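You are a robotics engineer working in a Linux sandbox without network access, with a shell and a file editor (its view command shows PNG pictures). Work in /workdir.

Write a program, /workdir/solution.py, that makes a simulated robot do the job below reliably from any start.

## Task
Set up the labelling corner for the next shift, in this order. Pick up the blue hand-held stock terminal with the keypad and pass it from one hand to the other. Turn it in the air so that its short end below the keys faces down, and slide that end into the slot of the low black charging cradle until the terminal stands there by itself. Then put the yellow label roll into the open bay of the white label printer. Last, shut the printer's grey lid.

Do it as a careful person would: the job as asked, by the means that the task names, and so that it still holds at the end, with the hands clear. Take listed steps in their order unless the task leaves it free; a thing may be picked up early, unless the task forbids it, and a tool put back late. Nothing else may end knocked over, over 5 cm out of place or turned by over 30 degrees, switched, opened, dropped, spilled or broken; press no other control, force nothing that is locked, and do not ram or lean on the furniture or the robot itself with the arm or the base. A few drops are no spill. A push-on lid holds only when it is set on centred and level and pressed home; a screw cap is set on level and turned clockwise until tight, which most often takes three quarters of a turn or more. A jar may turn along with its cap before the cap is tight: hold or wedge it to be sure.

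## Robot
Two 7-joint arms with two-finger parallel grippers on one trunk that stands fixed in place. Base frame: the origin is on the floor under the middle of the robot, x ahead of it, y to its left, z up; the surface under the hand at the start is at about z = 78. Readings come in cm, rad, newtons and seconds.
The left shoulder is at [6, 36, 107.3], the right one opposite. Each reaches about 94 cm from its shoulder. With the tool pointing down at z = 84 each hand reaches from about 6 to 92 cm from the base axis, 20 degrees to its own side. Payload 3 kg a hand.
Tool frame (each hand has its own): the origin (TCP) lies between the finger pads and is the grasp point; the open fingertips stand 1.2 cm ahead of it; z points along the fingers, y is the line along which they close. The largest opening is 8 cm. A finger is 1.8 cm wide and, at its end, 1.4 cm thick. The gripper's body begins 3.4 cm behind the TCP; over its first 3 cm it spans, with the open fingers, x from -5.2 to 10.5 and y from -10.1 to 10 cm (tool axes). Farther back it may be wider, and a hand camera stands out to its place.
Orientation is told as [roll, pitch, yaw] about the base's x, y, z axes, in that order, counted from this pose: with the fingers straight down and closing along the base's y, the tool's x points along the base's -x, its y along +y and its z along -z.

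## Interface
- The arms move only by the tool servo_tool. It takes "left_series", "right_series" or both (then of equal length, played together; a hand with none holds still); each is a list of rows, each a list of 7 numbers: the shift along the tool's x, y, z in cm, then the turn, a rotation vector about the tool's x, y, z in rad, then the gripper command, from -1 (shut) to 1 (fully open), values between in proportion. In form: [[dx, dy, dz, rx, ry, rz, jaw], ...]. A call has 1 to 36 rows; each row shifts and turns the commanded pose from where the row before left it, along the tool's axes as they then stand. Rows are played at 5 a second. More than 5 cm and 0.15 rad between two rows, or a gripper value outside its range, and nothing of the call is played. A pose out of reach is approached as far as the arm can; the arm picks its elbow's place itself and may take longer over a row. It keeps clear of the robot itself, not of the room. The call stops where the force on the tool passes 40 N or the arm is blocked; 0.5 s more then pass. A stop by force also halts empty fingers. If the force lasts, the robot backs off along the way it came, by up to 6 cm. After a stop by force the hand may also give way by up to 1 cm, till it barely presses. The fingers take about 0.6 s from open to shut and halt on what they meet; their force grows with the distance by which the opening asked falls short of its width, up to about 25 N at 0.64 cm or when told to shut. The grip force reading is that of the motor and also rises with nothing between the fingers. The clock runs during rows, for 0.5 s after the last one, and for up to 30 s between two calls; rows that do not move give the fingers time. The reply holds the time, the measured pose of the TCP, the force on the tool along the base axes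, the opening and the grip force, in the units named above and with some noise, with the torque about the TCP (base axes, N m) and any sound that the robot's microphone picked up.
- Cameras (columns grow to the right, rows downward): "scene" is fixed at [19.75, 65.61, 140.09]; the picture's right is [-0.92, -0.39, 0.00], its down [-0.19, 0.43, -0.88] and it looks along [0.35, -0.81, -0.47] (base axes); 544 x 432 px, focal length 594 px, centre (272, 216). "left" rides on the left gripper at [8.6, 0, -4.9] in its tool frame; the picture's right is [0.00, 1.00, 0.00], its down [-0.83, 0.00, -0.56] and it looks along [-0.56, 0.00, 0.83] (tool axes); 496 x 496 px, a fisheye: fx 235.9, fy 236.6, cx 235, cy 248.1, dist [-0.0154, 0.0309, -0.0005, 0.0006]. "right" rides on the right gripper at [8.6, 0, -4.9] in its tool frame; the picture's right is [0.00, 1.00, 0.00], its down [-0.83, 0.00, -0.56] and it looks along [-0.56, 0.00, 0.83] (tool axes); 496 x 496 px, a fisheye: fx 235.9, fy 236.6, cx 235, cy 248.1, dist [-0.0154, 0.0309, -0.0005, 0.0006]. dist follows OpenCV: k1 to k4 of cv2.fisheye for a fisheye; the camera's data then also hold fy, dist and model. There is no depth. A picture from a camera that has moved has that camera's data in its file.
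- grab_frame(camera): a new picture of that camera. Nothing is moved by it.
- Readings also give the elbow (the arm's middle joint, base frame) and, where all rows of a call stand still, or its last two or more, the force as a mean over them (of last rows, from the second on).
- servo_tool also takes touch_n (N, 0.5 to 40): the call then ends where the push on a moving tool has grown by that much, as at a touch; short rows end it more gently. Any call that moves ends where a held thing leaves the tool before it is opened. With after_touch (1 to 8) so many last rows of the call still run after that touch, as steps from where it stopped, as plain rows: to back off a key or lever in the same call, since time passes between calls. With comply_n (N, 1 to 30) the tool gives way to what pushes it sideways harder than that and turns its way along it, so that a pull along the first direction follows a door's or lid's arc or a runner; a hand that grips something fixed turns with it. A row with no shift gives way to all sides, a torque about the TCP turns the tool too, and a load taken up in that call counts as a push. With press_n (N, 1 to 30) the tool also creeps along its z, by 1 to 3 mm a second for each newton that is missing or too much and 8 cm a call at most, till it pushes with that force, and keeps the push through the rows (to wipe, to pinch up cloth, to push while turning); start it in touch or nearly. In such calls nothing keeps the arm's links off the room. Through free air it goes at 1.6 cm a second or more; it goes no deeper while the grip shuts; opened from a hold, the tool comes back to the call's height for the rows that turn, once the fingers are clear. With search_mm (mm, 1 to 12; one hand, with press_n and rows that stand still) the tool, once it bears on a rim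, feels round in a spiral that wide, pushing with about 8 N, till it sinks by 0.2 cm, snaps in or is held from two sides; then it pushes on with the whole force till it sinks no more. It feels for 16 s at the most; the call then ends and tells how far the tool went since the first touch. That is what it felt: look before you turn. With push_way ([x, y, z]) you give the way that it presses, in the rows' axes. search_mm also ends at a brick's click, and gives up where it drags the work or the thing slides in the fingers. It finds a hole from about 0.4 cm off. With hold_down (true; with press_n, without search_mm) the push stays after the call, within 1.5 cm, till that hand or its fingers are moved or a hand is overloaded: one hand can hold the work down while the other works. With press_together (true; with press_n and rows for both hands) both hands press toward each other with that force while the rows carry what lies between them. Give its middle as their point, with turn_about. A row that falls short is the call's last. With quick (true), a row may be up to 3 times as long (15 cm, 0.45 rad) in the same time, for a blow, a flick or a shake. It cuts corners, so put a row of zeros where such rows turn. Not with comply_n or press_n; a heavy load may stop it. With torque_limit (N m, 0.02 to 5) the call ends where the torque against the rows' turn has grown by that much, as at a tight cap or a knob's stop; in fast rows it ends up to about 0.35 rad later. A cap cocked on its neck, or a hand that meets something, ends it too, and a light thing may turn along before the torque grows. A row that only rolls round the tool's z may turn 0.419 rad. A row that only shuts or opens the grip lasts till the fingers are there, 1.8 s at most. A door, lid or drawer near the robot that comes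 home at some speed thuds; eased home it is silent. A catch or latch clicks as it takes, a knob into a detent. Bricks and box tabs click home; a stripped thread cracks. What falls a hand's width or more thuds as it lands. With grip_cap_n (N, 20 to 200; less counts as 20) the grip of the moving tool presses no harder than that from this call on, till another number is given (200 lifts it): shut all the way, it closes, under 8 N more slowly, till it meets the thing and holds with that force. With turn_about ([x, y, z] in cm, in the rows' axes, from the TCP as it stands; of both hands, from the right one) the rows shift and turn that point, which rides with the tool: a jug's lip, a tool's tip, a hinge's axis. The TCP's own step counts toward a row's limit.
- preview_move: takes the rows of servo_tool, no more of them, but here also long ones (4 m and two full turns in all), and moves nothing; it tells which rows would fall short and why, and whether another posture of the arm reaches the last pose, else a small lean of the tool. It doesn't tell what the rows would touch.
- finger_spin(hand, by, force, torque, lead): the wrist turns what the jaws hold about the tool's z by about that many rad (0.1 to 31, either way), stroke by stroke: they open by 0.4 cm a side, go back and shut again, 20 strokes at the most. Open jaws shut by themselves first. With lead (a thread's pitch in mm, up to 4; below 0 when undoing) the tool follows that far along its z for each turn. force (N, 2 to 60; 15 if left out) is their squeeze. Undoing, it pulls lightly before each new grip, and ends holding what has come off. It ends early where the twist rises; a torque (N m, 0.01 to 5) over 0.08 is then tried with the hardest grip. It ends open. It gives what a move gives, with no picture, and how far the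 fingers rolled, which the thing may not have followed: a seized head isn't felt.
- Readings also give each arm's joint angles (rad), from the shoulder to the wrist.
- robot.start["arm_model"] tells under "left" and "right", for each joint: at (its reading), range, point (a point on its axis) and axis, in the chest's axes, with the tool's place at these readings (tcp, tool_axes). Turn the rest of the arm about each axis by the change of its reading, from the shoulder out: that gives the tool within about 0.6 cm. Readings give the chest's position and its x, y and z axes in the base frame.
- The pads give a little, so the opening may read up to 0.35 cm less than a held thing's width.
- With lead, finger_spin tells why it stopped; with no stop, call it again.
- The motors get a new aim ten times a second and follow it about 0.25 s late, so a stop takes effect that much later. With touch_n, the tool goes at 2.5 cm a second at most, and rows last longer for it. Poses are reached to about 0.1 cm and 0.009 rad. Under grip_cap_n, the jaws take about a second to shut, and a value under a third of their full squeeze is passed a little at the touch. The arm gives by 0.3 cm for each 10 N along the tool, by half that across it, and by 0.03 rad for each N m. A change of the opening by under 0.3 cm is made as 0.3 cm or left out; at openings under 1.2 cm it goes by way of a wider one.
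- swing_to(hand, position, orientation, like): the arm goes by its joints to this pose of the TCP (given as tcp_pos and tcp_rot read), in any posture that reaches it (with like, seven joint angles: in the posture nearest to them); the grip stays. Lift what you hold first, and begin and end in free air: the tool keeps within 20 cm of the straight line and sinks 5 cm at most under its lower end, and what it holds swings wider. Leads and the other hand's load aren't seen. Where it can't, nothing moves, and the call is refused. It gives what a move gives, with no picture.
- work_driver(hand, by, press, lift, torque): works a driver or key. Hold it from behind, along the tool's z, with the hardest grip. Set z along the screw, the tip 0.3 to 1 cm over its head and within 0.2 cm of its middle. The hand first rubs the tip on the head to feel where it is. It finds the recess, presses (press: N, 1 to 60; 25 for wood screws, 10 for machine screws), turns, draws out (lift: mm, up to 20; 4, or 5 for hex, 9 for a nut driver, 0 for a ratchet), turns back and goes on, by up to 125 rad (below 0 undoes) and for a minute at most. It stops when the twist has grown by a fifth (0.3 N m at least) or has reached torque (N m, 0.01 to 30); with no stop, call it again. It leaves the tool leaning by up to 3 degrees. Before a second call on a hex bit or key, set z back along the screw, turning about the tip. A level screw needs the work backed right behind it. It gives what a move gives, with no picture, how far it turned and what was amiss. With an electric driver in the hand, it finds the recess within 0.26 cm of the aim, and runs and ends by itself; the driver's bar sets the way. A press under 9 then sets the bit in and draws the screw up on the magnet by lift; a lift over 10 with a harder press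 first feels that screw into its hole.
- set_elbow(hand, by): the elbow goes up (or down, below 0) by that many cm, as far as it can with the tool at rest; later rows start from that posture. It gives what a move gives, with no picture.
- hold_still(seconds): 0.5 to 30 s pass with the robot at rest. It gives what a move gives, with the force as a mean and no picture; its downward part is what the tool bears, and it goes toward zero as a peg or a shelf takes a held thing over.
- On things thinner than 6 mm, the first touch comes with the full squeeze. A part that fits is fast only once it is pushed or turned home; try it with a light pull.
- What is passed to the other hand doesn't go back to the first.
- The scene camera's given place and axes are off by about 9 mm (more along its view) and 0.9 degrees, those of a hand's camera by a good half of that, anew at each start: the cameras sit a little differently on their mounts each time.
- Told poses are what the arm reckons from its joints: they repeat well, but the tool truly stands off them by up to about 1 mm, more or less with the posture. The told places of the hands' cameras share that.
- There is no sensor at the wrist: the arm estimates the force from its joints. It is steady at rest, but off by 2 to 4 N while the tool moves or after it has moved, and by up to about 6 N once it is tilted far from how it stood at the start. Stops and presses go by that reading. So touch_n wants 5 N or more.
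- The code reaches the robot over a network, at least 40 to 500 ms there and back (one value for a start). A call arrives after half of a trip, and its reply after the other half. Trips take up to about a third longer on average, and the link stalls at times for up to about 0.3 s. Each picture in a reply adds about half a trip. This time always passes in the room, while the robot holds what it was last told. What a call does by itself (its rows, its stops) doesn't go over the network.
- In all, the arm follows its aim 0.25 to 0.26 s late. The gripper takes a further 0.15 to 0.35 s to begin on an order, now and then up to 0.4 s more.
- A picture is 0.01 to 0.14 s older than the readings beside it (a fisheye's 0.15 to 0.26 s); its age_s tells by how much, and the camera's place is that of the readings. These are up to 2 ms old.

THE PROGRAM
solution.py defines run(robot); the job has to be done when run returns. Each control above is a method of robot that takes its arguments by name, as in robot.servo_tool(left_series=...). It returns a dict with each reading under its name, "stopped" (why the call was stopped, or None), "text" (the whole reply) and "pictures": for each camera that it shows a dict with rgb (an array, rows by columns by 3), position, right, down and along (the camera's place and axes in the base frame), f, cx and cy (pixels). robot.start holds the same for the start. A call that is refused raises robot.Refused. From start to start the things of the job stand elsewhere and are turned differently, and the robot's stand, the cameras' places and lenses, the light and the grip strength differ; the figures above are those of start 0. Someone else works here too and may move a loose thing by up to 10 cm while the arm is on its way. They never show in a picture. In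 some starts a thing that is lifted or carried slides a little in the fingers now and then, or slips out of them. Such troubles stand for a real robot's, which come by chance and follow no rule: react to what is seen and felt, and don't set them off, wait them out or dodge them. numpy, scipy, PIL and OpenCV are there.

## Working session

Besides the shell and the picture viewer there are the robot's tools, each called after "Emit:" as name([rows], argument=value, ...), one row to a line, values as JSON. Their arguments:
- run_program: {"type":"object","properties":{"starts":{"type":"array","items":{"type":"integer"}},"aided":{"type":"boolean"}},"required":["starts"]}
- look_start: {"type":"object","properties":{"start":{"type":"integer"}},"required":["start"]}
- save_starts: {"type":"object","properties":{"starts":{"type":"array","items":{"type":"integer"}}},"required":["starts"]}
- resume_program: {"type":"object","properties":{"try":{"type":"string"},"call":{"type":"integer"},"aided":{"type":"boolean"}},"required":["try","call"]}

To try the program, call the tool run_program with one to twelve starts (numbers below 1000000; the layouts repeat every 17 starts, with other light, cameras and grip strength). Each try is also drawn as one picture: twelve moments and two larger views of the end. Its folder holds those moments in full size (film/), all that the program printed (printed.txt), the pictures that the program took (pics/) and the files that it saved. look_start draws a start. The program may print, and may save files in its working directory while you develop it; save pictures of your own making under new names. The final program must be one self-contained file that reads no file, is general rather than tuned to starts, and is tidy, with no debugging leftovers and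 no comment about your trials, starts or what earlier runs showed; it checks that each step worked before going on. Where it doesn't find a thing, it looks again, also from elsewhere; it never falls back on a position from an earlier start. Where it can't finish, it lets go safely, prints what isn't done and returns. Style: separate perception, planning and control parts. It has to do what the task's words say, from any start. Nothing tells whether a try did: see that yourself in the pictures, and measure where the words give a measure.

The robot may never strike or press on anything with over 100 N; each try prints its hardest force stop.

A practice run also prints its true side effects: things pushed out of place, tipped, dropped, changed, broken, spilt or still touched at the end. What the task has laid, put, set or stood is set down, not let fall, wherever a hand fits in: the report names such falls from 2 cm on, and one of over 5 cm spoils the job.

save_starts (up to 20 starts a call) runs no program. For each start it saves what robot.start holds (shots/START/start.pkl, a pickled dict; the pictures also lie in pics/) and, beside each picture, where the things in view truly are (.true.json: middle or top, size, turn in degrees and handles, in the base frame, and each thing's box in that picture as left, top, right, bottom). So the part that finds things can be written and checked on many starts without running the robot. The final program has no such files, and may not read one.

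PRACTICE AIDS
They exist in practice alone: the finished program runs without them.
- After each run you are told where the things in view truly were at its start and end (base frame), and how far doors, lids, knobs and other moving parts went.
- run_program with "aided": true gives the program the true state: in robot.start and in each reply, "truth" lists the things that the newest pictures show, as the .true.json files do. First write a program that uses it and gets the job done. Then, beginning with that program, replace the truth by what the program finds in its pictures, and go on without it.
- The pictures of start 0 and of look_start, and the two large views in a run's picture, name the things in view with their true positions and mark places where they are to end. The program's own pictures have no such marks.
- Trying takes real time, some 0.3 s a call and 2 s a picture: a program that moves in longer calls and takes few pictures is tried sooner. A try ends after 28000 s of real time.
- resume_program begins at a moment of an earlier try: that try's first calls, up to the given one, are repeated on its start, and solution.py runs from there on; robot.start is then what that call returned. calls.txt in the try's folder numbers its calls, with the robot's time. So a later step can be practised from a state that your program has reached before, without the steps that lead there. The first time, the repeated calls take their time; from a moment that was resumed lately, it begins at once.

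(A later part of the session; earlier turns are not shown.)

```bash
cd /workdir; cat src/e_world.py src/f_plan.py
```

```text
# ======================================================================================
# Perception: what is known of the counter
# ======================================================================================

ROOM_ORIGIN = np.array([10.0, -55.0, COUNTER_Z])
ROOM_CELLS = (86, 95, 34)
TALLEST_CLUTTER = 22


class World:
    """The poses of the job's things that stand free, and the room that other things leave."""

    def __init__(self):
        self.poses = {}
        self.lid_angle = LID_OPEN
        self.room = np.full(ROOM_CELLS, 99.0)

    def bodies(self, without=()):
        """The solids of every known thing, by thing."""
        poses = dict(self.poses)
        if PRINTER in poses:
            poses[LID] = lid_pose(poses[PRINTER], self.lid_angle)
        return [placed(shape, pose) for shape, pose in poses.items() if shape not in without]

    def solids(self, without=()):
        return [solid for body in self.bodies(without) for solid in body]

    def guess(self, shape, pose, views, hiders=()):
        return Guess(shape, pose, views, Z, ON_COUNTER, self.solids([shape]) + list(hiders))

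    def in_sight(self, shape, view):
        edges = visible_edges(shape, self.poses[shape], view, self.solids([shape]))
        return len(edges.index) > FEWEST_EDGES

    def follow(self, shape, views, hiders=()):
        """Refits a thing where it last stood, and tells whether it is surely still there."""
        guess = self.guess(shape, self.poses[shape], views, hiders).fitted()
        share = guess.support()
        trace("follow", shape.name, len(views), share, guess.pose)
        if share > SURE[shape]:
            self.poses[shape] = guess.pose
        return share > SURE[shape]

    def find(self, shape, views):
        """Looks for a known thing at and near its last place, and for any other everywhere."""
        if shape in self.poses and self.follow(shape, views):
            return True
        around = self.poses[shape].p if shape in self.poses else None
        for level in (0.0, TRAY_TOP, BAY_RIM) if shape in (TERMINAL, ROLL) else (0.0,):
            guess = search(shape, views, self.solids([shape]), level, around)
            if guess and (level == 0.0 or self.over_printer(guess.pose.p)):
                self.poses[shape] = guess.pose
                return True
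        return False

    def review(self, shape, view):
        """Takes note if a thing that shows in passing has been moved."""
        before = self.poses.get(shape)
        if before and self.in_sight(shape, view) and self.find(shape, [view]):
            if np.linalg.norm(self.poses[shape].p - before.p) < 2.5:
                self.poses[shape] = before

    def over_printer(self, point):
        if PRINTER not in self.poses:
            return False
        x, y, _ = self.poses[PRINTER].inverse() @ point
        return -17 < x < 6 and abs(y) < 6.5

    def calibrate(self, views):
        """Fits the cameras' mounts and the known things together."""
        guesses = [self.guess(shape, pose, views) for shape, pose in self.poses.items()]
        fit(guesses, (0.8, 0.5, 0.3, 0.3, 0.2), list(dict.fromkeys(view.mount for view in views)))
        self.poses = {guess.shape: guess.pose for guess in guesses}
        trace("calibrated", *[(guess.shape.name, guess.support(), guess.pose) for guess in guesses])

    def map_clutter(self, views):
        """Whatever keeps the bare counter out of sight, and isn't known, counts as an obstacle."""
        cells = ROOM_ORIGIN + np.moveaxis(np.indices(ROOM_CELLS[:2] + (TALLEST_CLUTTER,)), 0, -1)
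        free, looked_at = np.zeros(cells.shape[:3], bool), np.zeros(cells.shape[:2], bool)
        for view in views:
            bare, shown = (part.reshape(free.shape) for part in view.at(cells.reshape(len(cells), -1, 3), view.bare))
            free |= shown & (bare > 0.5)
            sight = cells[:, :, 0].reshape(-1, 3) - view.pose.p
            behind_known = ray_hits(self.solids(), view.pose.p, sight, 0.0, 1.0, 1.5).reshape(looked_at.shape)
            looked_at |= shown[..., 0] & ~behind_known
        past_front_edge = np.cumsum(free[..., 0], axis=0) > 0
        heights = np.cumprod(~free, axis=2).sum(2) * ndimage.binary_opening(
            looked_at & past_front_edge & ~free[..., 0], np.ones((2, 2)))
        taken = np.arange(ROOM_CELLS[2]) < heights[..., None]
        if taken.any():
            self.room = ndimage.distance_transform_edt(~taken) - ndimage.distance_transform_edt(taken) - 0.5
        trace("clutter", heights)

    def gaps(self, points, without=()):
        """How near the points come to the clutter and to each known thing."""
        gaps = [ndimage.map_coordinates(self.room, (points - ROOM_ORIGIN).T, order=1, mode="nearest").min()]
        for body in self.bodies(without):
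            beyond = np.array([np.abs(solid.pose.inverse() @ points) - solid.half for solid in body])
            gaps.append((np.linalg.norm(beyond.clip(0), axis=-1) + beyond.max(-1).clip(None, 0)).min())
        return np.array(gaps)

    def terminal_is_docked(self, views):
        cradle = self.poses[CRADLE]
        for seat in SEATS:
            guess = Guess(TERMINAL, cradle @ seat, views, Z, LEANING, self.solids([TERMINAL])).fitted()
            trace("docked?", guess.support(), (cradle @ seat).twist_to(guess.pose))
            if guess.support() > 0.8 * SURE[TERMINAL] and guess.pose.near(cradle @ seat, 1.0, 0.15):
                self.poses[TERMINAL] = guess.pose
                return True
        return False

    def roll_is_in_bay(self, views):
        printer = self.poses[PRINTER]
        starts = [Pose([x, y, BAY_FLOOR], turn(yaw * Z)) @ rest.pose for rest in RESTS[ROLL]
                  for yaw in rest.yaws[::4] for x, y in ((0, 0), (1, 1), (1, -1), (-1, 1), (-1, -1))]
        for start in starts:
            guess = self.guess(ROLL, printer @ start, views).fitted()
            inside = np.abs(printer.inverse() @ guess.pose.p)[:2].max() < 2.2
            trace("in bay?", guess.support(), printer.inverse() @ guess.pose)
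            if inside and guess.support() > 0.8 * SURE[ROLL]:
                self.poses[ROLL] = guess.pose
                return True
        return False

    def lid_looks_shut(self, views):
        printer = self.poses[PRINTER]
        shut, raised = (Guess(LID, lid_pose(printer, angle), views, Z, LEANING, placed(PRINTER, printer))
                        .fitted((0.4, 0.3)).support() for angle in (0.0, LID_OPEN))
        trace("lid", shut, raised)
        return shut > raised


# ======================================================================================
# Planning
# ======================================================================================

MARGIN = 2.5
LOWEST_YAW = {"left": np.radians(-255), "right": np.radians(-105)}


def station(position, yaw=0.0, pitch=0.0, roll=0.0):
    return Pose(position, tool_axes(*np.radians([yaw, pitch, roll])))


# Poses high over the counter from which a hand's camera overlooks it, and where a hand waits.
LOOKOUTS = {
    "left": [station((52, 24, 108), -15, -8), station((62, 22, 104), -70, 5), station((58, 9, 104), 0, 10, -20),
             station((42, 12, 106), 0, 20), station((48, 0, 106), -30, 10)],
    "right": [station((44, -20, 108), 0, 22), station((57, -24, 106), 0, -3), station((52, -14, 104), 60, 15),
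              station((57, -2, 104), -25, 5), station((38, 2, 104), 20, 15), station((38, -32, 106), 0, 10)]}
FIRST_LOOKS = {"left": 3, "right": 4}
PARKING = {"left": station((44, 36, 112), -20), "right": station((42, -28, 112), 20)}

# A way to take a thing: the tool's pose in the thing's frame, the thing's width between the
# fingers, and how much less it is liked than the best one.
Grip = namedtuple("Grip", "tool width dislike")


def box_points(low, high, gap=1.7):
    ticks = [np.linspace(a, b, int(np.ceil(abs(b - a) / gap)) + 1) for a, b in zip(low, high)]
    return np.stack(np.meshgrid(*ticks), -1).reshape(-1, 3)


def hand_points(opening, load=None, held=None):
    """Points all over a hand and what it holds, in the tool's frame."""
    parts = [box_points((-3.2, -10.2, -9.0), (3.2, 10.2, -3.4)), box_points((-5.2, -2.5, -9.0), (10.5, 2.5, -3.4)),
             box_points((-6.0, -6.0, -24.0), (6.0, 6.0, -12.0), 3.0)]
    for side in (-1, 1):
        parts += [box_points((-0.9, side * opening / 2, -1.0), (0.9, side * (opening / 2 + 1.4), FINGERTIP)),
                  box_points((-1.0, side * opening / 2, -3.4), (1.0, side * (opening / 2 + 2.6), -2.0))]
    if load:
        parts.append(held @ body_points(load))
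    return np.concatenate(parts)


def body_points(shape):
    half = TERMINAL_HALF if shape is TERMINAL else np.array([2.7, 2.7, ROLL_HALF])
    return box_points(-half, half)


def between(start, end, step, swing):
    """Poses from start (left out) to end, at most `step` cm and `swing` rad apart."""
    rotvec = rotvec_of(end.R @ start.R.T)
    count = max(1, int(np.ceil(max(np.linalg.norm(end.p - start.p) / step, np.linalg.norm(rotvec) / swing))))
    return [Pose(start.p + part * (end.p - start.p), turn(part * rotvec) @ start.R)
            for part in np.arange(1, count + 1) / count]


def crowding(world, poses, points, without=()):
    """0 where the points keep their margin from everything at all these poses, else more."""
    cloud = np.concatenate([pose @ points for pose in poses])
    into_counter = max(0.0, COUNTER_Z + 0.15 - cloud[:, 2].min())
    return (np.clip(MARGIN - world.gaps(cloud, without), 0.0, None) ** 2).sum() + 100 * into_counter


def arm_span(side, pose):
    """How far the wrist is from the shoulder with the tool at this pose."""
    way = pose @ [0.0, 0.0, -WRIST_BEHIND] - SHOULDERS[side]
    along = way @ pose.R[:, 2]
    return np.hypot(along, np.linalg.norm(way - along * pose.R[:, 2]) - WRIST_BESIDE)


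def within_reach(side, pose):
    """The pose, shifted level if it would leave the arm all but stretched or folded."""
    span = arm_span(side, pose)
    lack = np.clip(span, ARM_FOLDED + 3.0, ARM_STRETCHED - 1.0) - span
    return pose.shifted(1.15 * lack * unit((pose.p - SHOULDERS[side]) * [1, 1, 0]))


def wrist_yaw(side, pose):
    return wrapped(heading(-pose.R[:, 0]), LOWEST_YAW[side])


def turning_stops(side, start, end):
    """The stops on the way to `end` that keep a wide turn within the wrist's range."""
    swing = wrist_yaw(side, end) - wrist_yaw(side, start)
    upright = start.R[2, 2] < -0.6 and end.R[2, 2] < -0.6
    if not upright or abs(swing) < 2.4:
        return [end]
    return [Pose((start.p + end.p) / 2, turn(swing / 2 * Z) @ start.R), end]


def clear_way(world, side, start, end, points):
    """Stops that lead from start to end, rising as little as keeps the hand off everything."""
    ways = []
    for rise in (0.0, 2.0, 4.0, 7.0, 10.0, 14.0, 19.0, 25.0):
        height = min(start.p[2], end.p[2]) + rise
        first, last = (within_reach(side, pose.at_height(height)) if height > pose.p[2] else pose
                       for pose in (start, end))
        stops = [first] + turning_stops(side, first, last)
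        crossing = [pose for a, b in zip(stops, stops[1:]) for pose in between(a, b, 2.5, 0.2)]
        cost = crowding(world, crossing, points)
        ways.append((cost + 0.08 * rise, stops + [end]))
        if cost == 0:
            break
    return min(ways, key=lambda way: way[0])[1]


def lookouts_over(point):
    x, y = np.clip(point[:2], (36, -30), (66, 22))
    return [station((x - 2, y - 4, COUNTER_Z + 25), 10, 6), station((x + 2, y + 4, COUNTER_Z + 25), -10, 6)]


def lookout_at_foot(terminal):
    """Puts a hand's camera high over the counter, a little way out from the terminal's foot."""
    x, y, _ = terminal @ [-TERMINAL_HALF[0] - 12.0, 0.0, 0.0]
    return station((max(x + 7.5, 28.0), y, COUNTER_Z + 22), 0, 10)


def grip_from_above(place, up, camera_side, lean):
    return Pose(place, np.column_stack([camera_side, np.cross(camera_side, up), -up]) @ turn(np.radians(lean) * Y))


def terminal_grips(pose, for_passing):
    """Grips that keep off the keys and leave free the end that is needed next."""
    axis = np.abs(pose.R[2]).argmax()
    up = np.eye(3)[axis] * np.sign(pose.R[2, axis])
    flat = axis == 2
    width, top = (2 * TERMINAL_HALF[1], 0.5) if flat else (2 * TERMINAL_HALF[2], 1.8)
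    if for_passing:
        places, leans = ((-1.2, -0.5, -2.5, -4.0) if flat else (-5.8,)), (0, -8)
    else:
        places, leans = (4.6, 5.5), (38, 30, 20, 10)
    return [Grip(grip_from_above(along * X + (top + rise) * up, up, -X, lean), width, 0.3 * (i + j) + 2 * rise)
            for i, along in enumerate(places) for j, lean in enumerate(leans) for rise in (0.0, 0.2, 0.5)]


def roll_grips(pose, side, liked_yaw):
    """Shallow grips, because the fingers reach only a little way into the bay.

    Close to the shoulder the hand has to lean outwards.
    """
    if abs(pose.R[2, 2]) > 0.7:
        yaws = np.arange(LOWEST_YAW[side], LOWEST_YAW[side] + 5.4, np.radians(7.5))
        depth = 0.6
    else:
        yaws = wrapped(heading(pose.R[:, 2]) + np.array([0.0, np.pi]), LOWEST_YAW[side])
        depth = 1.9
    return [Grip(pose.inverse() @ Pose(pose.p + (ROLL_HALF - depth) * Z, tool_axes(yaw, lean)), 2 * ROLL_RADIUS,
                 0.8 * abs(yaw - liked_yaw) + 10 * lean) for yaw in yaws for lean in (0.0, 0.17, 0.26, 0.35)]


def ranked_grips(world, side, shape, grips):
    """The grips within the arm's span, the roomiest and best liked first."""
    points = hand_points(FULL_OPENING)
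    costs = {}
    for index, grip in enumerate(grips):
        descent = [(world.poses[shape] @ grip.tool).shifted(rise * Z) for rise in (0, 3, 6, 10)]
        if all(ARM_FOLDED < arm_span(side, pose) < ARM_STRETCHED for pose in descent):
            costs[index] = grip.dislike + crowding(world, descent, points, [shape])
    return [grips[index] for index in sorted(costs, key=costs.get)]


def taking_grips():
    """The second hand's grips on the faces of the terminal's screen end, in the terminal's frame."""
    return [Pose((TERMINAL_HALF[0] - 2.6) * X, np.column_stack([side * Y, -side * Z, -X])) for side in (1, -1)]


def meeting_places(world, held):
    """Poses of the terminal for the pass: low, over bare counter, screen end to the left hand."""
    places = []
    for x, y, height, flip in product((42, 38, 46, 34), (0, 4, -4, 8, -8), (11, 16), (0.0, np.pi)):
        axes = turn(np.radians(25) * X) @ turn(np.pi / 2 * Z) @ turn(flip * X)
        terminal = Pose((x, y, COUNTER_Z + height), axes)
        giver, taker = terminal @ held.inverse(), terminal @ taking_grips()[0]
        if giver.R[2, 2] > 0.3 or giver.R[0, 2] < -0.7:
            continue
        cost = (crowding(world, [giver], hand_points(FULL_OPENING, TERMINAL, held))
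                + crowding(world, [taker, taker.nudged([0, 0, -7, 0, 0, 0])], hand_points(FULL_OPENING))
                + 0.3 * crowding(world, [Pose((x, y, COUNTER_Z + 2), turn(np.pi / 2 * Z))], body_points(TERMINAL)))
        places.append((cost + 0.04 * np.hypot(x - 42, y) + 0.2 * height, terminal))
    return [terminal for _, terminal in sorted(places, key=lambda place: place[0])]


def docking_stops(world, seat, held):
    """Tool poses: upright well before the cradle, just before it, over the slot, and seated."""
    cradle = world.poses[CRADLE]
    seated = cradle @ seat @ held.inverse()
    over = seated.shifted((SLOT_MOUTH - SLOT_FLOOR + 1.0) * Z)
    ahead = cradle.R[:, 0]
    return [over.shifted(-22 * ahead - 2 * Z), over.shifted(-4 * ahead + 2 * Z), over, seated]


def room_to_dock(world, seat, held):
    """Whether the hand stays above the terminal, and off everything else, as it lets go."""
    seated = docking_stops(world, seat, held)[-1]
    return seated.R[2, 2] < 0 and world.gaps(seated @ hand_points(FULL_OPENING), [TERMINAL])[1:].min() > 0.2


def watching_pose(world):
    """Where the right hand's camera sees the cradle, and the face of a terminal in it or over it."""
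    return world.poses[CRADLE] @ station((-19, -12, 26), 32, -28)


def loading_stops(world, held, short_by):
    """Tool poses: before the printer, over the bay, and with the roll on the bay's floor."""
    printer = world.poses[PRINTER]
    axes = printer.R @ TOOL_DOWN
    core = np.abs(held.R[:, 2]).clip(0, 1)
    length, _, height = ROLL_HALF * core + ROLL_RADIUS * np.sqrt(1 - core ** 2)
    middle = -min(short_by, BAY_HALF - length - 0.35)
    down = Pose(printer @ [middle, 0.0, BAY_FLOOR + height] - axes @ held.p, axes)
    over = down.shifted((BAY_RIM - BAY_FLOOR + 1.8) * Z)
    return [over.shifted(-18 * printer.R[:, 0]), over, down]


def lid_contact(printer, angle, radius, off, across, axes):
    """The tool's pose with its fingertips `off` above the lid's outer face."""
    return Pose(lid_pose(printer, angle) @ [-radius, across, off] - FINGERTIP * axes[:, 2], axes)


def lid_strokes(printer, side):
    """Ways to hook shut fingers behind the open lid and draw it down, the plainest first."""
    own_side = 1 if side == "left" else -1
    for pitch, yaw, across in ((-25, 0, 0), (-30, 15, 2), (-38, 20, 3), (-45, 25, 3)):
        def stop(angle, off):
            part = min(1.0, angle / np.radians(70))
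            axes = printer.R @ tool_axes(*np.radians([-own_side * yaw * part, pitch * part]))
            return lid_contact(printer, angle, 10.2, off, own_side * across * part, axes)
        behind = stop(LID_OPEN, 2.8)
        yield [behind.shifted(4.5 * Z), behind] + [stop(np.radians(a), 1.5) for a in (90, 70, 50, 30, 10)]


def setting_down_places(world, side, shape, held):
    """Tool poses that stand a held thing on bare counter, the roomiest first."""
    axes = tool_axes(0.0) @ held.R
    axis = np.abs(axes[2]).argmax()
    up = axes[:, axis] * np.sign(axes[2, axis])
    level = turn(unit(np.cross(up, Z)) * np.arccos(min(up[2], 1.0))) @ tool_axes(0.0)
    points = hand_points(FULL_OPENING, shape, held)
    height = COUNTER_Z - (body_points(shape) @ (level @ held.R).T + level @ held.p)[:, 2].min()
    own_side = 1 if side == "left" else -1
    places = [Pose((x, own_side * y, height), level) for x, y in product((42, 36, 48), (6, 12, 0, -6))]
    return sorted(places, key=lambda place: crowding(world, [place.shifted(0.5 * Z)], points))
```

```bash
cd /workdir; cat src/g_hand.py; cat dev/shim.py dev/t.sh dev/runs.py /tmp/ed.py
```

```text
# ======================================================================================
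# Control: one hand
# ======================================================================================

# The longest shift and turn of a row.
BRISK, STEADY, SLOW, CREEP = (3.5, 0.13), (2.2, 0.1), (0.8, 0.06), (0.25, 0.03)
MOST_ROWS = 36
LIGHT_TOUCH = 8.0


class Setback(Exception):
    """Something went wrong that another attempt may mend."""


class Hand:
    """Moves one arm, takes its pictures and keeps track of what it holds."""

    def __init__(self, robot, side):
        self.robot, self.side, self.reply = robot, side, robot.start
        self.mount = Mount(robot.start["pictures"][side], self.pose)
        self.asked_opening = FULL_OPENING
        self.load = self.held = self.load_width = self.last_held_at = None
        self.heard_click = False

    @property
    def pose(self):
        roll, pitch, yaw = self.reply[f"{self.side}_tcp_rot"]
        return Pose(self.reply[f"{self.side}_tcp_pos"], tool_axes(yaw, pitch, roll))

    @property
    def opening(self):
        return self.reply[f"{self.side}_grip_width"]

    @property
    def points(self):
        return hand_points(self.opening, self.load, self.held)

    @property
    def sees_load_edge_on(self):
        return self.load is TERMINAL and abs(self.held.R[1, 2]) > 0.7

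    def _rows(self, poses):
        jaw = 2 * self.asked_opening / FULL_OPENING - 1
        return [[*map(float, a.twist_to(b)), float(jaw)] for a, b in zip([self.pose] + poses, poses)]

    def _note(self, reply):
        self.reply = reply
        self.heard_click |= "click" in str(reply.get("heard"))
        if self.load:
            self.last_held_at = self.pose.p
        if self.load and self.opening < self.load_width - 0.8:
            lost, self.load = self.load, None
            raise Setback(f"the {lost.name} slipped out of the {self.side} hand")

    def _play(self, poses, **options):
        """Plays one call and tells whether it ran to its end."""
        try:
            reply = self.robot.servo_tool(**{f"{self.side}_series": self._rows(poses)}, **options)
        except self.robot.Refused as refusal:
            raise Setback(f"a move of the {self.side} hand was refused ({refusal})") from None
        trace("play", self.side, len(poses), poses[-1], options, reply)
        self._note(reply)
        return not reply["stopped"]

    def can_reach(self, *stops):
        poses = [pose for a, b in zip([self.pose, *stops], stops) for pose in between(a, b, 25.0, 1.0)]
        try:
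            reply = self.robot.preview_move(**{f"{self.side}_series": self._rows(poses)})
        except self.robot.Refused:
            return False
        trace("preview", self.side, stops[-1], reply["text"])
        return "fall short" not in reply["text"]

    def feel(self, *stops, pace=SLOW, touch=LIGHT_TOUCH):
        """Moves through the stops until something is touched, and tells whether it was."""
        poses = [pose for a, b in zip([self.pose, *stops], stops) if not a.near(b, 0.03, 0.003)
                 for pose in between(a, b, *pace)]
        options = {"touch_n": touch} if touch else {}
        for first in range(0, len(poses), MOST_ROWS):
            if not self.pose.near(poses[first], pace[0] + 1.2, pace[1] + 0.018):
                poses.insert(first, between(self.pose, poses[first], *pace)[0])
            if not self._play(poses[first:first + MOST_ROWS], **options):
                return True
            if not self.pose.near(poses[first:first + MOST_ROWS][-1], 2.0, 0.15):
                raise Setback(f"the {self.side} hand fell short of where it should go")
        return False

    def go(self, *stops, pace=None):
        """Moves through free air to the last stop."""
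        pace = pace or (STEADY if self.load else BRISK)
        stopped = self.feel(*stops, pace=pace, touch=None)
        if not stopped and self.pose.near(stops[-1], 2.0, 0.15) and not self.pose.near(stops[-1], 0.2, 0.015):
            stopped = self.feel(stops[-1], pace=pace, touch=None)
        if stopped or not self.pose.near(stops[-1], 1.0, 0.06):
            raise Setback(f"the {self.side} hand didn't get where it should")

    def rise(self, by, pace=None):
        self.go(self.pose.shifted(by * Z), pace=pace)

    def press(self, force, rows=6, **options):
        self._play([self.pose] * rows, press_n=force, **options)

    def set_opening(self, opening):
        self.load, self.asked_opening = None, opening
        if abs(self.opening - opening) > 0.1:
            self._play([self.pose] * 4)

    def take(self, shape, held, width):
        """Shuts the fingers and tells whether they now hold something of that width."""
        self.set_opening(0.0)
        if abs(self.opening - width) > 0.45:
            return False
        self.load, self.held, self.load_width, self.last_held_at = shape, held, self.opening, self.pose.p
        return True

    def look(self, pause=0.5):
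        self._note(self.robot.hold_still(seconds=pause))
        picture = self.robot.grab_frame(camera=self.side)["pictures"][self.side]
        return View(picture, self.mount, self.pose, self.opening)




# ---- development shim ----
import pickle as _pickle, traceback as _tb, builtins as _b
np.set_printoptions(precision=2, suppress=True, linewidth=250)
_LOG = []; _CALLS = [0]; _T = [0.0]
def _fmt(x):
    if isinstance(x, Pose):
        e = Rotation.from_matrix(x.R).as_euler('xyz', degrees=True) if x.R[2, 2] > 0.2 or abs(x.R[2, 0]) > 0.95 else Rotation.from_matrix(x.R @ TOOL_DOWN).as_euler('xyz', degrees=True)
        return '<%.2f %.2f %.2f|%.1f %.1f %.1f>' % (*x.p, *e)
    if isinstance(x, (float, np.floating)): return '%.2f' % x
    if isinstance(x, tuple): return '(' + ' '.join(map(_fmt, x)) + ')'
    if isinstance(x, np.ndarray) and x.size > 100: return '[..]'
    return str(x)
def trace(*a):
    if a[0] == 'play':
        _, s, n, goal, opt, r = a
        a = ('play', s, n, goal, opt or '', 'err', np.array(r[s + '_tcp_pos']) - goal.p, 'w', r[s + '_grip_width'], 'F', np.array(r[s + '_force']), (r['stopped'] or '')[:75], r.get('heard') or '')
    if a[0] == 'preview': a = (*a[:3], 'ok' if 'fall short' not in a[3] else a[3].replace('\n', ' ')[:260])
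    if a[0] == 'clutter': np.save('clutter.npy', a[1].astype(np.uint8))
    with open('trace.txt', 'a') as f: _b.print('#%d t%.0f' % (_CALLS[0], _T[0]), *map(_fmt, a), file=f)
def print(*a):
    _b.print(*a); trace('PRINT', *a)
class _Spy:
    def __init__(s, robot): s._r = robot; s.start = robot.start; s.Refused = robot.Refused; _LOG.append(('start', {}, robot.start))
    def __getattr__(s, name):
        def call(**kw):
            try: r = getattr(s._r, name)(**kw)
            except s._r.Refused as e:
                _LOG.append((name, kw, str(e))); trace('REFUSED', name, str(e)[:300]); raise
            _CALLS[0] += 1; _T[0] = r.get('t', _T[0]); _LOG.append((name, kw, r))
            for t in r.get('truth') or []:
                if t['name'] in ('stock terminal', 'label roll'): trace('   TRUE', t['name'], t['centre'], t['yaw'], t['tilt'])
            return r
        return call
_run = run
def run(robot):
    try: _run(_Spy(robot))
    except Exception: trace(_tb.format_exc()); raise
    finally: _pickle.dump(_LOG, open('calls.pkl', 'wb'))
#!/bin/bash
# t.sh run from to [width] : compact trace
awk -v a=$2 -v b=$3 '{n=substr($1,2)+0; if(n>=a&&n<=b)print}' /workdir/runs/$1/trace.txt | grep -v -e ' seed ' | awk '/TRUE/{k=$0; sub(/^#[0-9]+ t[0-9]+ +/,"",k); if(last[$4]==k)next; last[$4]=k} {print}' | sed 's/: the force on the tool changed by.*//; s/  */ /g; s/-0\.0\b/0/g' | cut -c1-${4:-170}
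exec(open('/workdir/dev/data.py').read())
VERB=[False]
def _fmt(x):
    if isinstance(x, Pose):
        e = Rotation.from_matrix(x.R).as_euler('xyz', degrees=True) if x.R[2, 2] > 0.2 or abs(x.R[2, 0]) > 0.95 else Rotation.from_matrix(x.R @ TOOL_DOWN).as_euler('xyz', degrees=True)
        return '<%.2f %.2f %.2f|%.1f %.1f %.1f>' % (*x.p, *e)
    if isinstance(x, (float, np.floating)): return '%.2f' % x
    if isinstance(x, tuple): return '(' + ' '.join(map(_fmt, x)) + ')'
    if isinstance(x, np.ndarray) and x.size > 100: return '[..]'
    return str(x)
def P(*a): print(*map(_fmt,a))
def trace(*a):
    if VERB[0]: P(*a)
def load_calls(run, calibrate=True):
    """views by call number (as in trace), and a calibrated World"""
    log=pickle.load(open(f'/workdir/runs/{run}/calls.pkl','rb'))
    st=log[0][2]; M={c:Mount(st['pictures'][c],tcp(st,c)) for c in HANDS}
    V={}; n=0; last=st
    for name,kw,r in log[1:]:
        if isinstance(r,str): continue
        n+=1
        if name=='grab_frame':
            c=kw['camera']
            if c=='scene': continue
            pic=r['pictures'][c]; v=View(pic,M[c],tcp(last,c),last[c+'_grip_width']); v.cam=c; v.rgb=pic['rgb']; v.st=last; v.n=n
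            v.truth={t['name']:t for t in (r.get('truth') or [])}
            V[n]=v
        elif 'left_tcp_pos' in r: last=r
    w=World(); ov=list(V.values())[:7]
    if calibrate:
        for c in HANDS: seat_camera([v for v in ov if v.cam==c])
        for sh in (PRINTER,CRADLE,TERMINAL,ROLL): w.find(sh,ov)
        w.calibrate(ov)
    return V,w
def sub(p, old, new):
    s=open(p).read(); assert s.count(old)==1, (p, s.count(old), old); open(p,'w').write(s.replace(old,new))
def span(p, a, b, new):
    s=open(p).read(); i=s.index(a); j=s.index(b,i) if b else len(s); open(p,'w').write(s[:i]+new+s[j:])
```

```bash
cd /workdir; cat src/h_job.py
```

```text
# ======================================================================================
# Control: the job
# ======================================================================================

ATTEMPTS = 6


class Impasse(Exception):
    """The job can't be carried on."""


class Job:
    """The right hand picks things up and shuts the lid; the left one takes over and docks the terminal."""

    def __init__(self, robot):
        self.left, self.right = Hand(robot, "left"), Hand(robot, "right")
        self.world = World()
        self.overviews = []
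        self.passed = self.latched = False

    # ---- Getting about and looking ---------------------------------------------------

    def way(self, hand, goal):
        return clear_way(self.world, hand.side, hand.pose, goal, hand.points)

    def travel(self, hand, goal):
        hand.go(*self.way(hand, goal))

    def park(self, hand):
        if not hand.pose.near(PARKING[hand.side], 2.0, 0.2):
            self.travel(hand, PARKING[hand.side])

    def make_room_for(self, hand):
        self.park(self.left if hand is self.right else self.right)

    def look_from(self, hand, pose):
        self.travel(hand, within_reach(hand.side, pose))
        return hand.look()

    def overview(self, hand, pose):
        self.overviews.append(self.look_from(hand, pose))
        return self.overviews[-1]

    def locate(self, hand, shape, near=None):
        """Looks for a thing anew, first over `near`, then from one place after the other."""
        self.world.poses.pop(shape, None)
        self.make_room_for(hand)
        views = []
        for pose in ([] if near is None else lookouts_over(near)) + LOOKOUTS[hand.side]:
            views.append(self.overview(hand, pose))
            if len(views) > 1 and self.world.find(shape, views[-2:]):
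                return
        raise Impasse(f"the {shape.name} isn't to be found where it can be taken or used")

    def check_load(self, hand, witness=None):
        """Looks how the held thing lies in the fingers now, and gives the views."""
        views = [hand.look()] + ([witness.look()] if witness else [])
        if witness or not hand.sees_load_edge_on:
            hand.held = pose_in_hand(hand.load, views, hand.held, self.world.solids([hand.load]))
        return views

    def survey(self):
        self.park(self.right)
        for hand in (self.left, self.right):
            hand.set_opening(FULL_OPENING)
            seat_camera([self.overview(hand, pose) for pose in LOOKOUTS[hand.side][:FIRST_LOOKS[hand.side]]])
            if hand is self.left:
                self.park(hand)
        missing = [shape for shape in (PRINTER, CRADLE, TERMINAL, ROLL) if not self.world.find(shape, self.overviews)]
        if self.world.poses:
            self.world.calibrate(self.overviews)
        for shape in missing:
            if not self.world.find(shape, self.overviews):
                self.locate(self.left if shape is CRADLE else self.right, shape)
        self.world.map_clutter(self.overviews)

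    # ---- Picking up ------------------------------------------------------------------

    def tell_ends_apart(self, hand):
        """The terminal's back is plain, so its contacts have to show which end is which."""
        pose = self.world.poses[TERMINAL]
        self.world.poses[TERMINAL] = max(
            (pose, pose.nudged([0, 0, 0, 0, 0, np.pi])),
            key=lambda guess: brass_at_foot(guess, self.look_from(hand, lookout_at_foot(guess))))

    def choose_grip(self, hand, shape, grips, suits):
        for grip in ranked_grips(self.world, hand.side, shape, grips)[:25]:
            tool = self.world.poses[shape] @ grip.tool
            if hand.can_reach(*self.way(hand, tool.shifted(10 * Z)), tool) and suits(grip):
                return grip
        raise Impasse(f"the {shape.name} lies where the {hand.side} hand can't take it")

    def close_in(self, hand, shape, grip):
        """Brings the open fingers just over the thing, and tells whether it has stayed put."""
        for height in (10.0, 3.5):
            planned = self.world.poses[shape]
            stop = (planned @ grip.tool).shifted(height * Z)
            hand.go(*(self.way(hand, stop) if height > 5 else [stop]))
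            view = hand.look()
            if not self.world.find(shape, [view]):
                hand.rise(10.0 - height)
                self.locate(hand, shape, planned.p)
                return False
            if height > 5:
                self.world.review(ROLL if shape is TERMINAL else PRINTER, view)
            if not planned.near(self.world.poses[shape], 1.0, 0.12):
                print(f"The {shape.name} isn't where it was; planning anew.")
                hand.rise(10.0 - height)
                self.world.map_clutter(self.overviews + [view])
                return False
        return True

    def pick(self, hand, shape, propose, suits=lambda grip: True):
        """Takes a thing that rests on something and lifts it clear."""
        self.make_room_for(hand)
        hand.set_opening(FULL_OPENING)
        if shape not in self.world.poses:
            self.locate(hand, shape, hand.last_held_at)
        blocked = []
        for _ in range(ATTEMPTS):
            if shape is TERMINAL and self.world.poses[shape].R[2, 2] < 0.7:
                self.tell_ends_apart(hand)
            grips = [grip for grip in propose(self.world.poses[shape])
                     if not any(grip.tool.near(other.tool, 0.9, 0.2) for other in blocked)]
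            grip = self.choose_grip(hand, shape, grips or propose(self.world.poses[shape]), suits)
            if not self.close_in(hand, shape, grip):
                continue
            tool = self.world.poses[shape] @ grip.tool
            hand.go(tool.shifted(3.2 * Z))
            if hand.feel(tool) and not hand.pose.near(tool, 0.5, 0.05):
                print(f"The {hand.side} hand met something on its way to the {shape.name}.")
                blocked.append(grip)
            elif hand.take(shape, grip.tool.inverse(), grip.width):
                self.check_load(hand)
                if hand.held.near(grip.tool.inverse(), 1.0, 0.15):
                    del self.world.poses[shape]
                    hand.rise(6.0)
                    return
            hand.set_opening(FULL_OPENING)
            hand.rise(10.0)
        raise Impasse(f"the {hand.side} hand gets no hold of the {shape.name}")

    # ---- The terminal ----------------------------------------------------------------

    def offer_terminal(self):
        """Holds the terminal out where the left hand can take it, and gives that hand's grip."""
        giver = self.right
        for terminal in meeting_places(self.world, giver.held)[:12]:
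            way = self.way(giver, terminal @ giver.held.inverse())
            if giver.can_reach(*way):
                giver.go(*way)
                for grip in taking_grips():
                    tool = terminal @ grip
                    if self.left.can_reach(*self.way(self.left, tool.nudged([0, 0, -9, 0, 0, 0])), tool):
                        return grip
        raise Impasse("the hands find no place to meet")

    def pass_terminal(self):
        giver, taker = self.right, self.left
        self.make_room_for(giver)
        taker.set_opening(5.4)
        grip = self.offer_terminal()

        def short_of_grip(distance):
            return (giver.pose @ giver.held @ grip).nudged([0, 0, -distance, 0, 0, 0])

        self.check_load(giver)
        self.travel(taker, short_of_grip(9.0))
        self.check_load(giver)
        taker.go(short_of_grip(4.6))
        self.check_load(giver)
        taker.feel(short_of_grip(4.4), short_of_grip(0.0))
        if not (taker.pose.near(short_of_grip(0.0), 1.0, 0.1)
                and taker.take(TERMINAL, grip.inverse(), 2 * TERMINAL_HALF[2])):
            taker.set_opening(5.4)
            taker.go(taker.pose.nudged([0, 0, -8, 0, 0, 0]))
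            raise Setback("the left hand missed the terminal")
        self.passed = True
        giver.set_opening(FULL_OPENING)
        giver.go(giver.pose.nudged([0, 0, -8, 0, 0, 0]), pace=STEADY)

    def seat_within_reach(self, held):
        for seat in SEATS:
            stops = docking_stops(self.world, seat, held)
            if room_to_dock(self.world, seat, held) and self.left.can_reach(
                    *turning_stops("left", self.left.pose, stops[0]), *stops[1:]):
                return seat
        return None

    def bring_terminal_to_cradle(self):
        """Turns the terminal upright, carries it to the cradle, and gives the seat that it is meant for."""
        hand, world = self.left, self.world
        self.make_room_for(hand)
        for _ in range(ATTEMPTS):
            seat, planned = self.seat_within_reach(hand.held), world.poses[CRADLE]
            if seat is None:
                break
            self.travel(hand, docking_stops(world, seat, hand.held)[0])
            views = self.check_load(hand)
            if hand.sees_load_edge_on and not world.find(CRADLE, views):
                self.locate(self.right, CRADLE, planned.p)
                self.make_room_for(hand)
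            elif planned.near(world.poses[CRADLE], 2.0, 0.2):
                before = docking_stops(world, seat, hand.held)[1]
                hand.go(before.shifted(-8 * planned.R[:, 0]), before)
                return seat
        raise Impasse("the left hand can't bring the terminal to the cradle")

    def slide_terminal_in(self, seat):
        hand, world, witness = self.left, self.world, None
        watch = watching_pose(world)
        if hand.sees_load_edge_on and self.right.can_reach(*self.way(self.right, watch)):
            witness = self.right
            self.travel(witness, watch)

        def stops_after_a_look():
            views = self.check_load(hand, witness)
            if witness and not world.follow(CRADLE, views, placed(TERMINAL, hand.pose @ hand.held)):
                raise Setback("the cradle isn't where it was")
            return docking_stops(world, seat, hand.held)

        for attempt in range(4):
            _, before, over, _ = stops_after_a_look()
            hand.go(before, over.shifted(0.2 * (before.p - over.p)), pace=SLOW)
            _, before, over, seated = stops_after_a_look()
            hand.feel(over, seated.shifted(-0.8 * Z), pace=(0.5, 0.04))
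            if attempt >= 2 and not hand.pose.near(seated, 0.6, 0.1):
                hand.press(10.0, search_mm=6.0, push_way=[float(part) for part in -Z @ hand.pose.R])
            self.check_load(hand, witness)
            if (hand.pose @ hand.held).near(world.poses[CRADLE] @ seat, 0.7, 0.12):
                return
            print("The terminal didn't go down into the slot; lining it up again.")
            hand.go(hand.pose.at_height(before.p[2]), before, pace=SLOW)
        raise Impasse("the terminal doesn't go into the slot")

    def dock_terminal(self):
        if not self.passed:
            if not self.right.load:
                self.pick(self.right, TERMINAL, lambda pose: terminal_grips(pose, True))
            self.pass_terminal()
        hand = self.left
        if not hand.load:
            if self.docked():
                return
            self.pick(hand, TERMINAL, lambda pose: terminal_grips(pose, False),
                      lambda grip: self.seat_within_reach(grip.tool.inverse()) is not None)
        self.slide_terminal_in(self.bring_terminal_to_cradle())
        hand.set_opening(min(hand.opening + 2.8, FULL_OPENING))
        hand.go(hand.pose.nudged([0, 0, -6, 0, 0, 0]), pace=SLOW)
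        hand.rise(4.0)
        if not self.docked():
            raise Setback("the terminal doesn't stand in the cradle")

    def docked(self):
        """Looks whether the terminal stands in the cradle, if need be from a second place."""
        if self.right.pose.near(watching_pose(self.world), 3.0, 0.2):
            if self.world.terminal_is_docked([self.right.look()]):
                return True
        self.make_room_for(self.left)
        for pose in (self.world.poses[CRADLE] @ station((-16, 0, 28), 0, -17), LOOKOUTS["left"][0]):
            view = self.look_from(self.left, pose)
            if self.world.terminal_is_docked([view]):
                return True
            self.world.find(CRADLE, [view])
        return False

    # ---- The roll and the lid --------------------------------------------------------

    def lower_roll(self):
        hand, world = self.right, self.world
        for short_by in (0.5, 1.1):
            stops = loading_stops(world, hand.held, short_by)
            if hand.can_reach(*turning_stops("right", hand.pose, stops[0]), *stops[1:]):
                break
        self.travel(hand, hand.pose.at_height(stops[0].p[2]))
        self.travel(hand, stops[0])
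        hand.go(stops[1])
        world.find(PRINTER, self.check_load(hand))
        stops = loading_stops(world, hand.held, short_by)
        hand.go(stops[1])
        bottom = stops[2]
        hand.feel(bottom.shifted(3.0 * Z))
        hand.feel(bottom.shifted(-0.3 * Z), pace=CREEP, touch=6.0)
        if hand.pose.p[2] > bottom.p[2] + 1.7:
            hand.go(stops[1], pace=SLOW)
            hand.go(stops[0])
            raise Setback("the roll didn't go down into the bay")
        hand.rise(0.3, CREEP)
        hand.set_opening(2 * ROLL_RADIUS + 0.45)
        hand.go(hand.pose.at_height(stops[1].p[2]), pace=SLOW)

    def loaded(self):
        printer = self.world.poses[PRINTER]
        return any(self.world.roll_is_in_bay([self.look_from(self.right, printer @ pose)])
                   for pose in (station((0, 0, 19)), station((-1, 0, 26), 0, -12)))

    def load_roll(self):
        hand = self.right
        if not hand.load:
            if ROLL not in self.world.poses and self.world.over_printer(hand.last_held_at) and self.loaded():
                return
            liked_yaw = self.world.poses[PRINTER].yaw
            self.pick(hand, ROLL, lambda pose: roll_grips(pose, hand.side, liked_yaw))
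        self.lower_roll()
        if not self.loaded():
            raise Setback("the roll isn't in the bay")

    def shut_lid(self):
        hand, printer = self.right, self.world.poses[PRINTER]
        hand.set_opening(0.0)
        for stroke in lid_strokes(printer, hand.side):
            if hand.can_reach(*self.way(hand, stroke[0]), *stroke[1:]):
                break
        else:
            raise Impasse("the lid is out of reach")
        self.travel(hand, stroke[0])
        hand.feel(stroke[1])
        hand.heard_click = self.latched
        hand.feel(*stroke[2:], touch=20.0)
        axes = printer.R @ TOOL_DOWN
        hand.go(lid_contact(printer, 0.15, 10.6, 1.2, 0.0, axes), pace=SLOW)
        hand.feel(lid_contact(printer, 0.0, 10.6, -0.6, 0.0, axes), pace=CREEP)
        for force in (14.0, 22.0, 30.0):
            if not hand.heard_click:
                hand.press(force)
        if not hand.heard_click:
            hand.feel(hand.pose.shifted(-1.5 * Z), pace=CREEP, touch=None)
        self.latched = hand.heard_click
        hand.rise(6.0, SLOW)
        hand.set_opening(FULL_OPENING)
        view = self.look_from(hand, printer @ station((-12, 0, 24), 0, -6))
        if not (self.world.lid_looks_shut([view]) and self.latched):
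            raise Setback("the lid hasn't latched")
        self.world.lid_angle = 0.0

    # ---- Seeing it through -----------------------------------------------------------

    def persist(self, step):
        for _ in range(ATTEMPTS):
            try:
                return step()
            except Setback as setback:
                print(f"Setback: {setback}; trying again.")
                last = setback
                self.withdraw()
        raise Impasse(str(last))

    def withdraw(self):
        """Takes the empty hands out of the way of whatever has come down."""
        for hand in (self.right, self.left):
            with suppress(Setback):
                if not hand.load:
                    if hand.pose.p[2] < COUNTER_Z + 24:
                        hand.go(hand.pose.nudged([0, 0, -4, 0, 0, 0]), pace=STEADY)
                        hand.go(within_reach(hand.side, hand.pose.at_height(max(hand.pose.p[2], COUNTER_Z + 25))))
                    self.park(hand)

    def leave_safely(self):
        """Stands whatever is still held on bare counter, and takes the hands away."""
        self.withdraw()
        for hand in (self.left, self.right):
            with suppress(Setback):
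                if hand.load:
                    shape, held = hand.load, hand.held
                    place = setting_down_places(self.world, hand.side, shape, held)[0]
                    self.travel(hand, place.shifted(3 * Z))
                    hand.feel(place.shifted(-1.0 * Z), pace=CREEP, touch=6.0)
                    hand.set_opening(FULL_OPENING)
                    hand.rise(8.0, SLOW)
                    self.world.poses[shape] = place @ held
                self.park(hand)


def run(robot):
    job = Job(robot)
    steps = [("looking over the counter", job.survey), ("docking the terminal", job.dock_terminal),
             ("loading the roll", job.load_roll), ("shutting the lid", job.shut_lid)]
    try:
        while steps:
            job.persist(steps[0][1])
            steps.pop(0)
        print("Done: the terminal stands in its cradle, the roll is in the printer and the lid is shut.")
    except Impasse as impasse:
        print(f"Stopped because {impasse}. Not done: {', '.join(name for name, _ in steps)}.")
    job.leave_safely()
```

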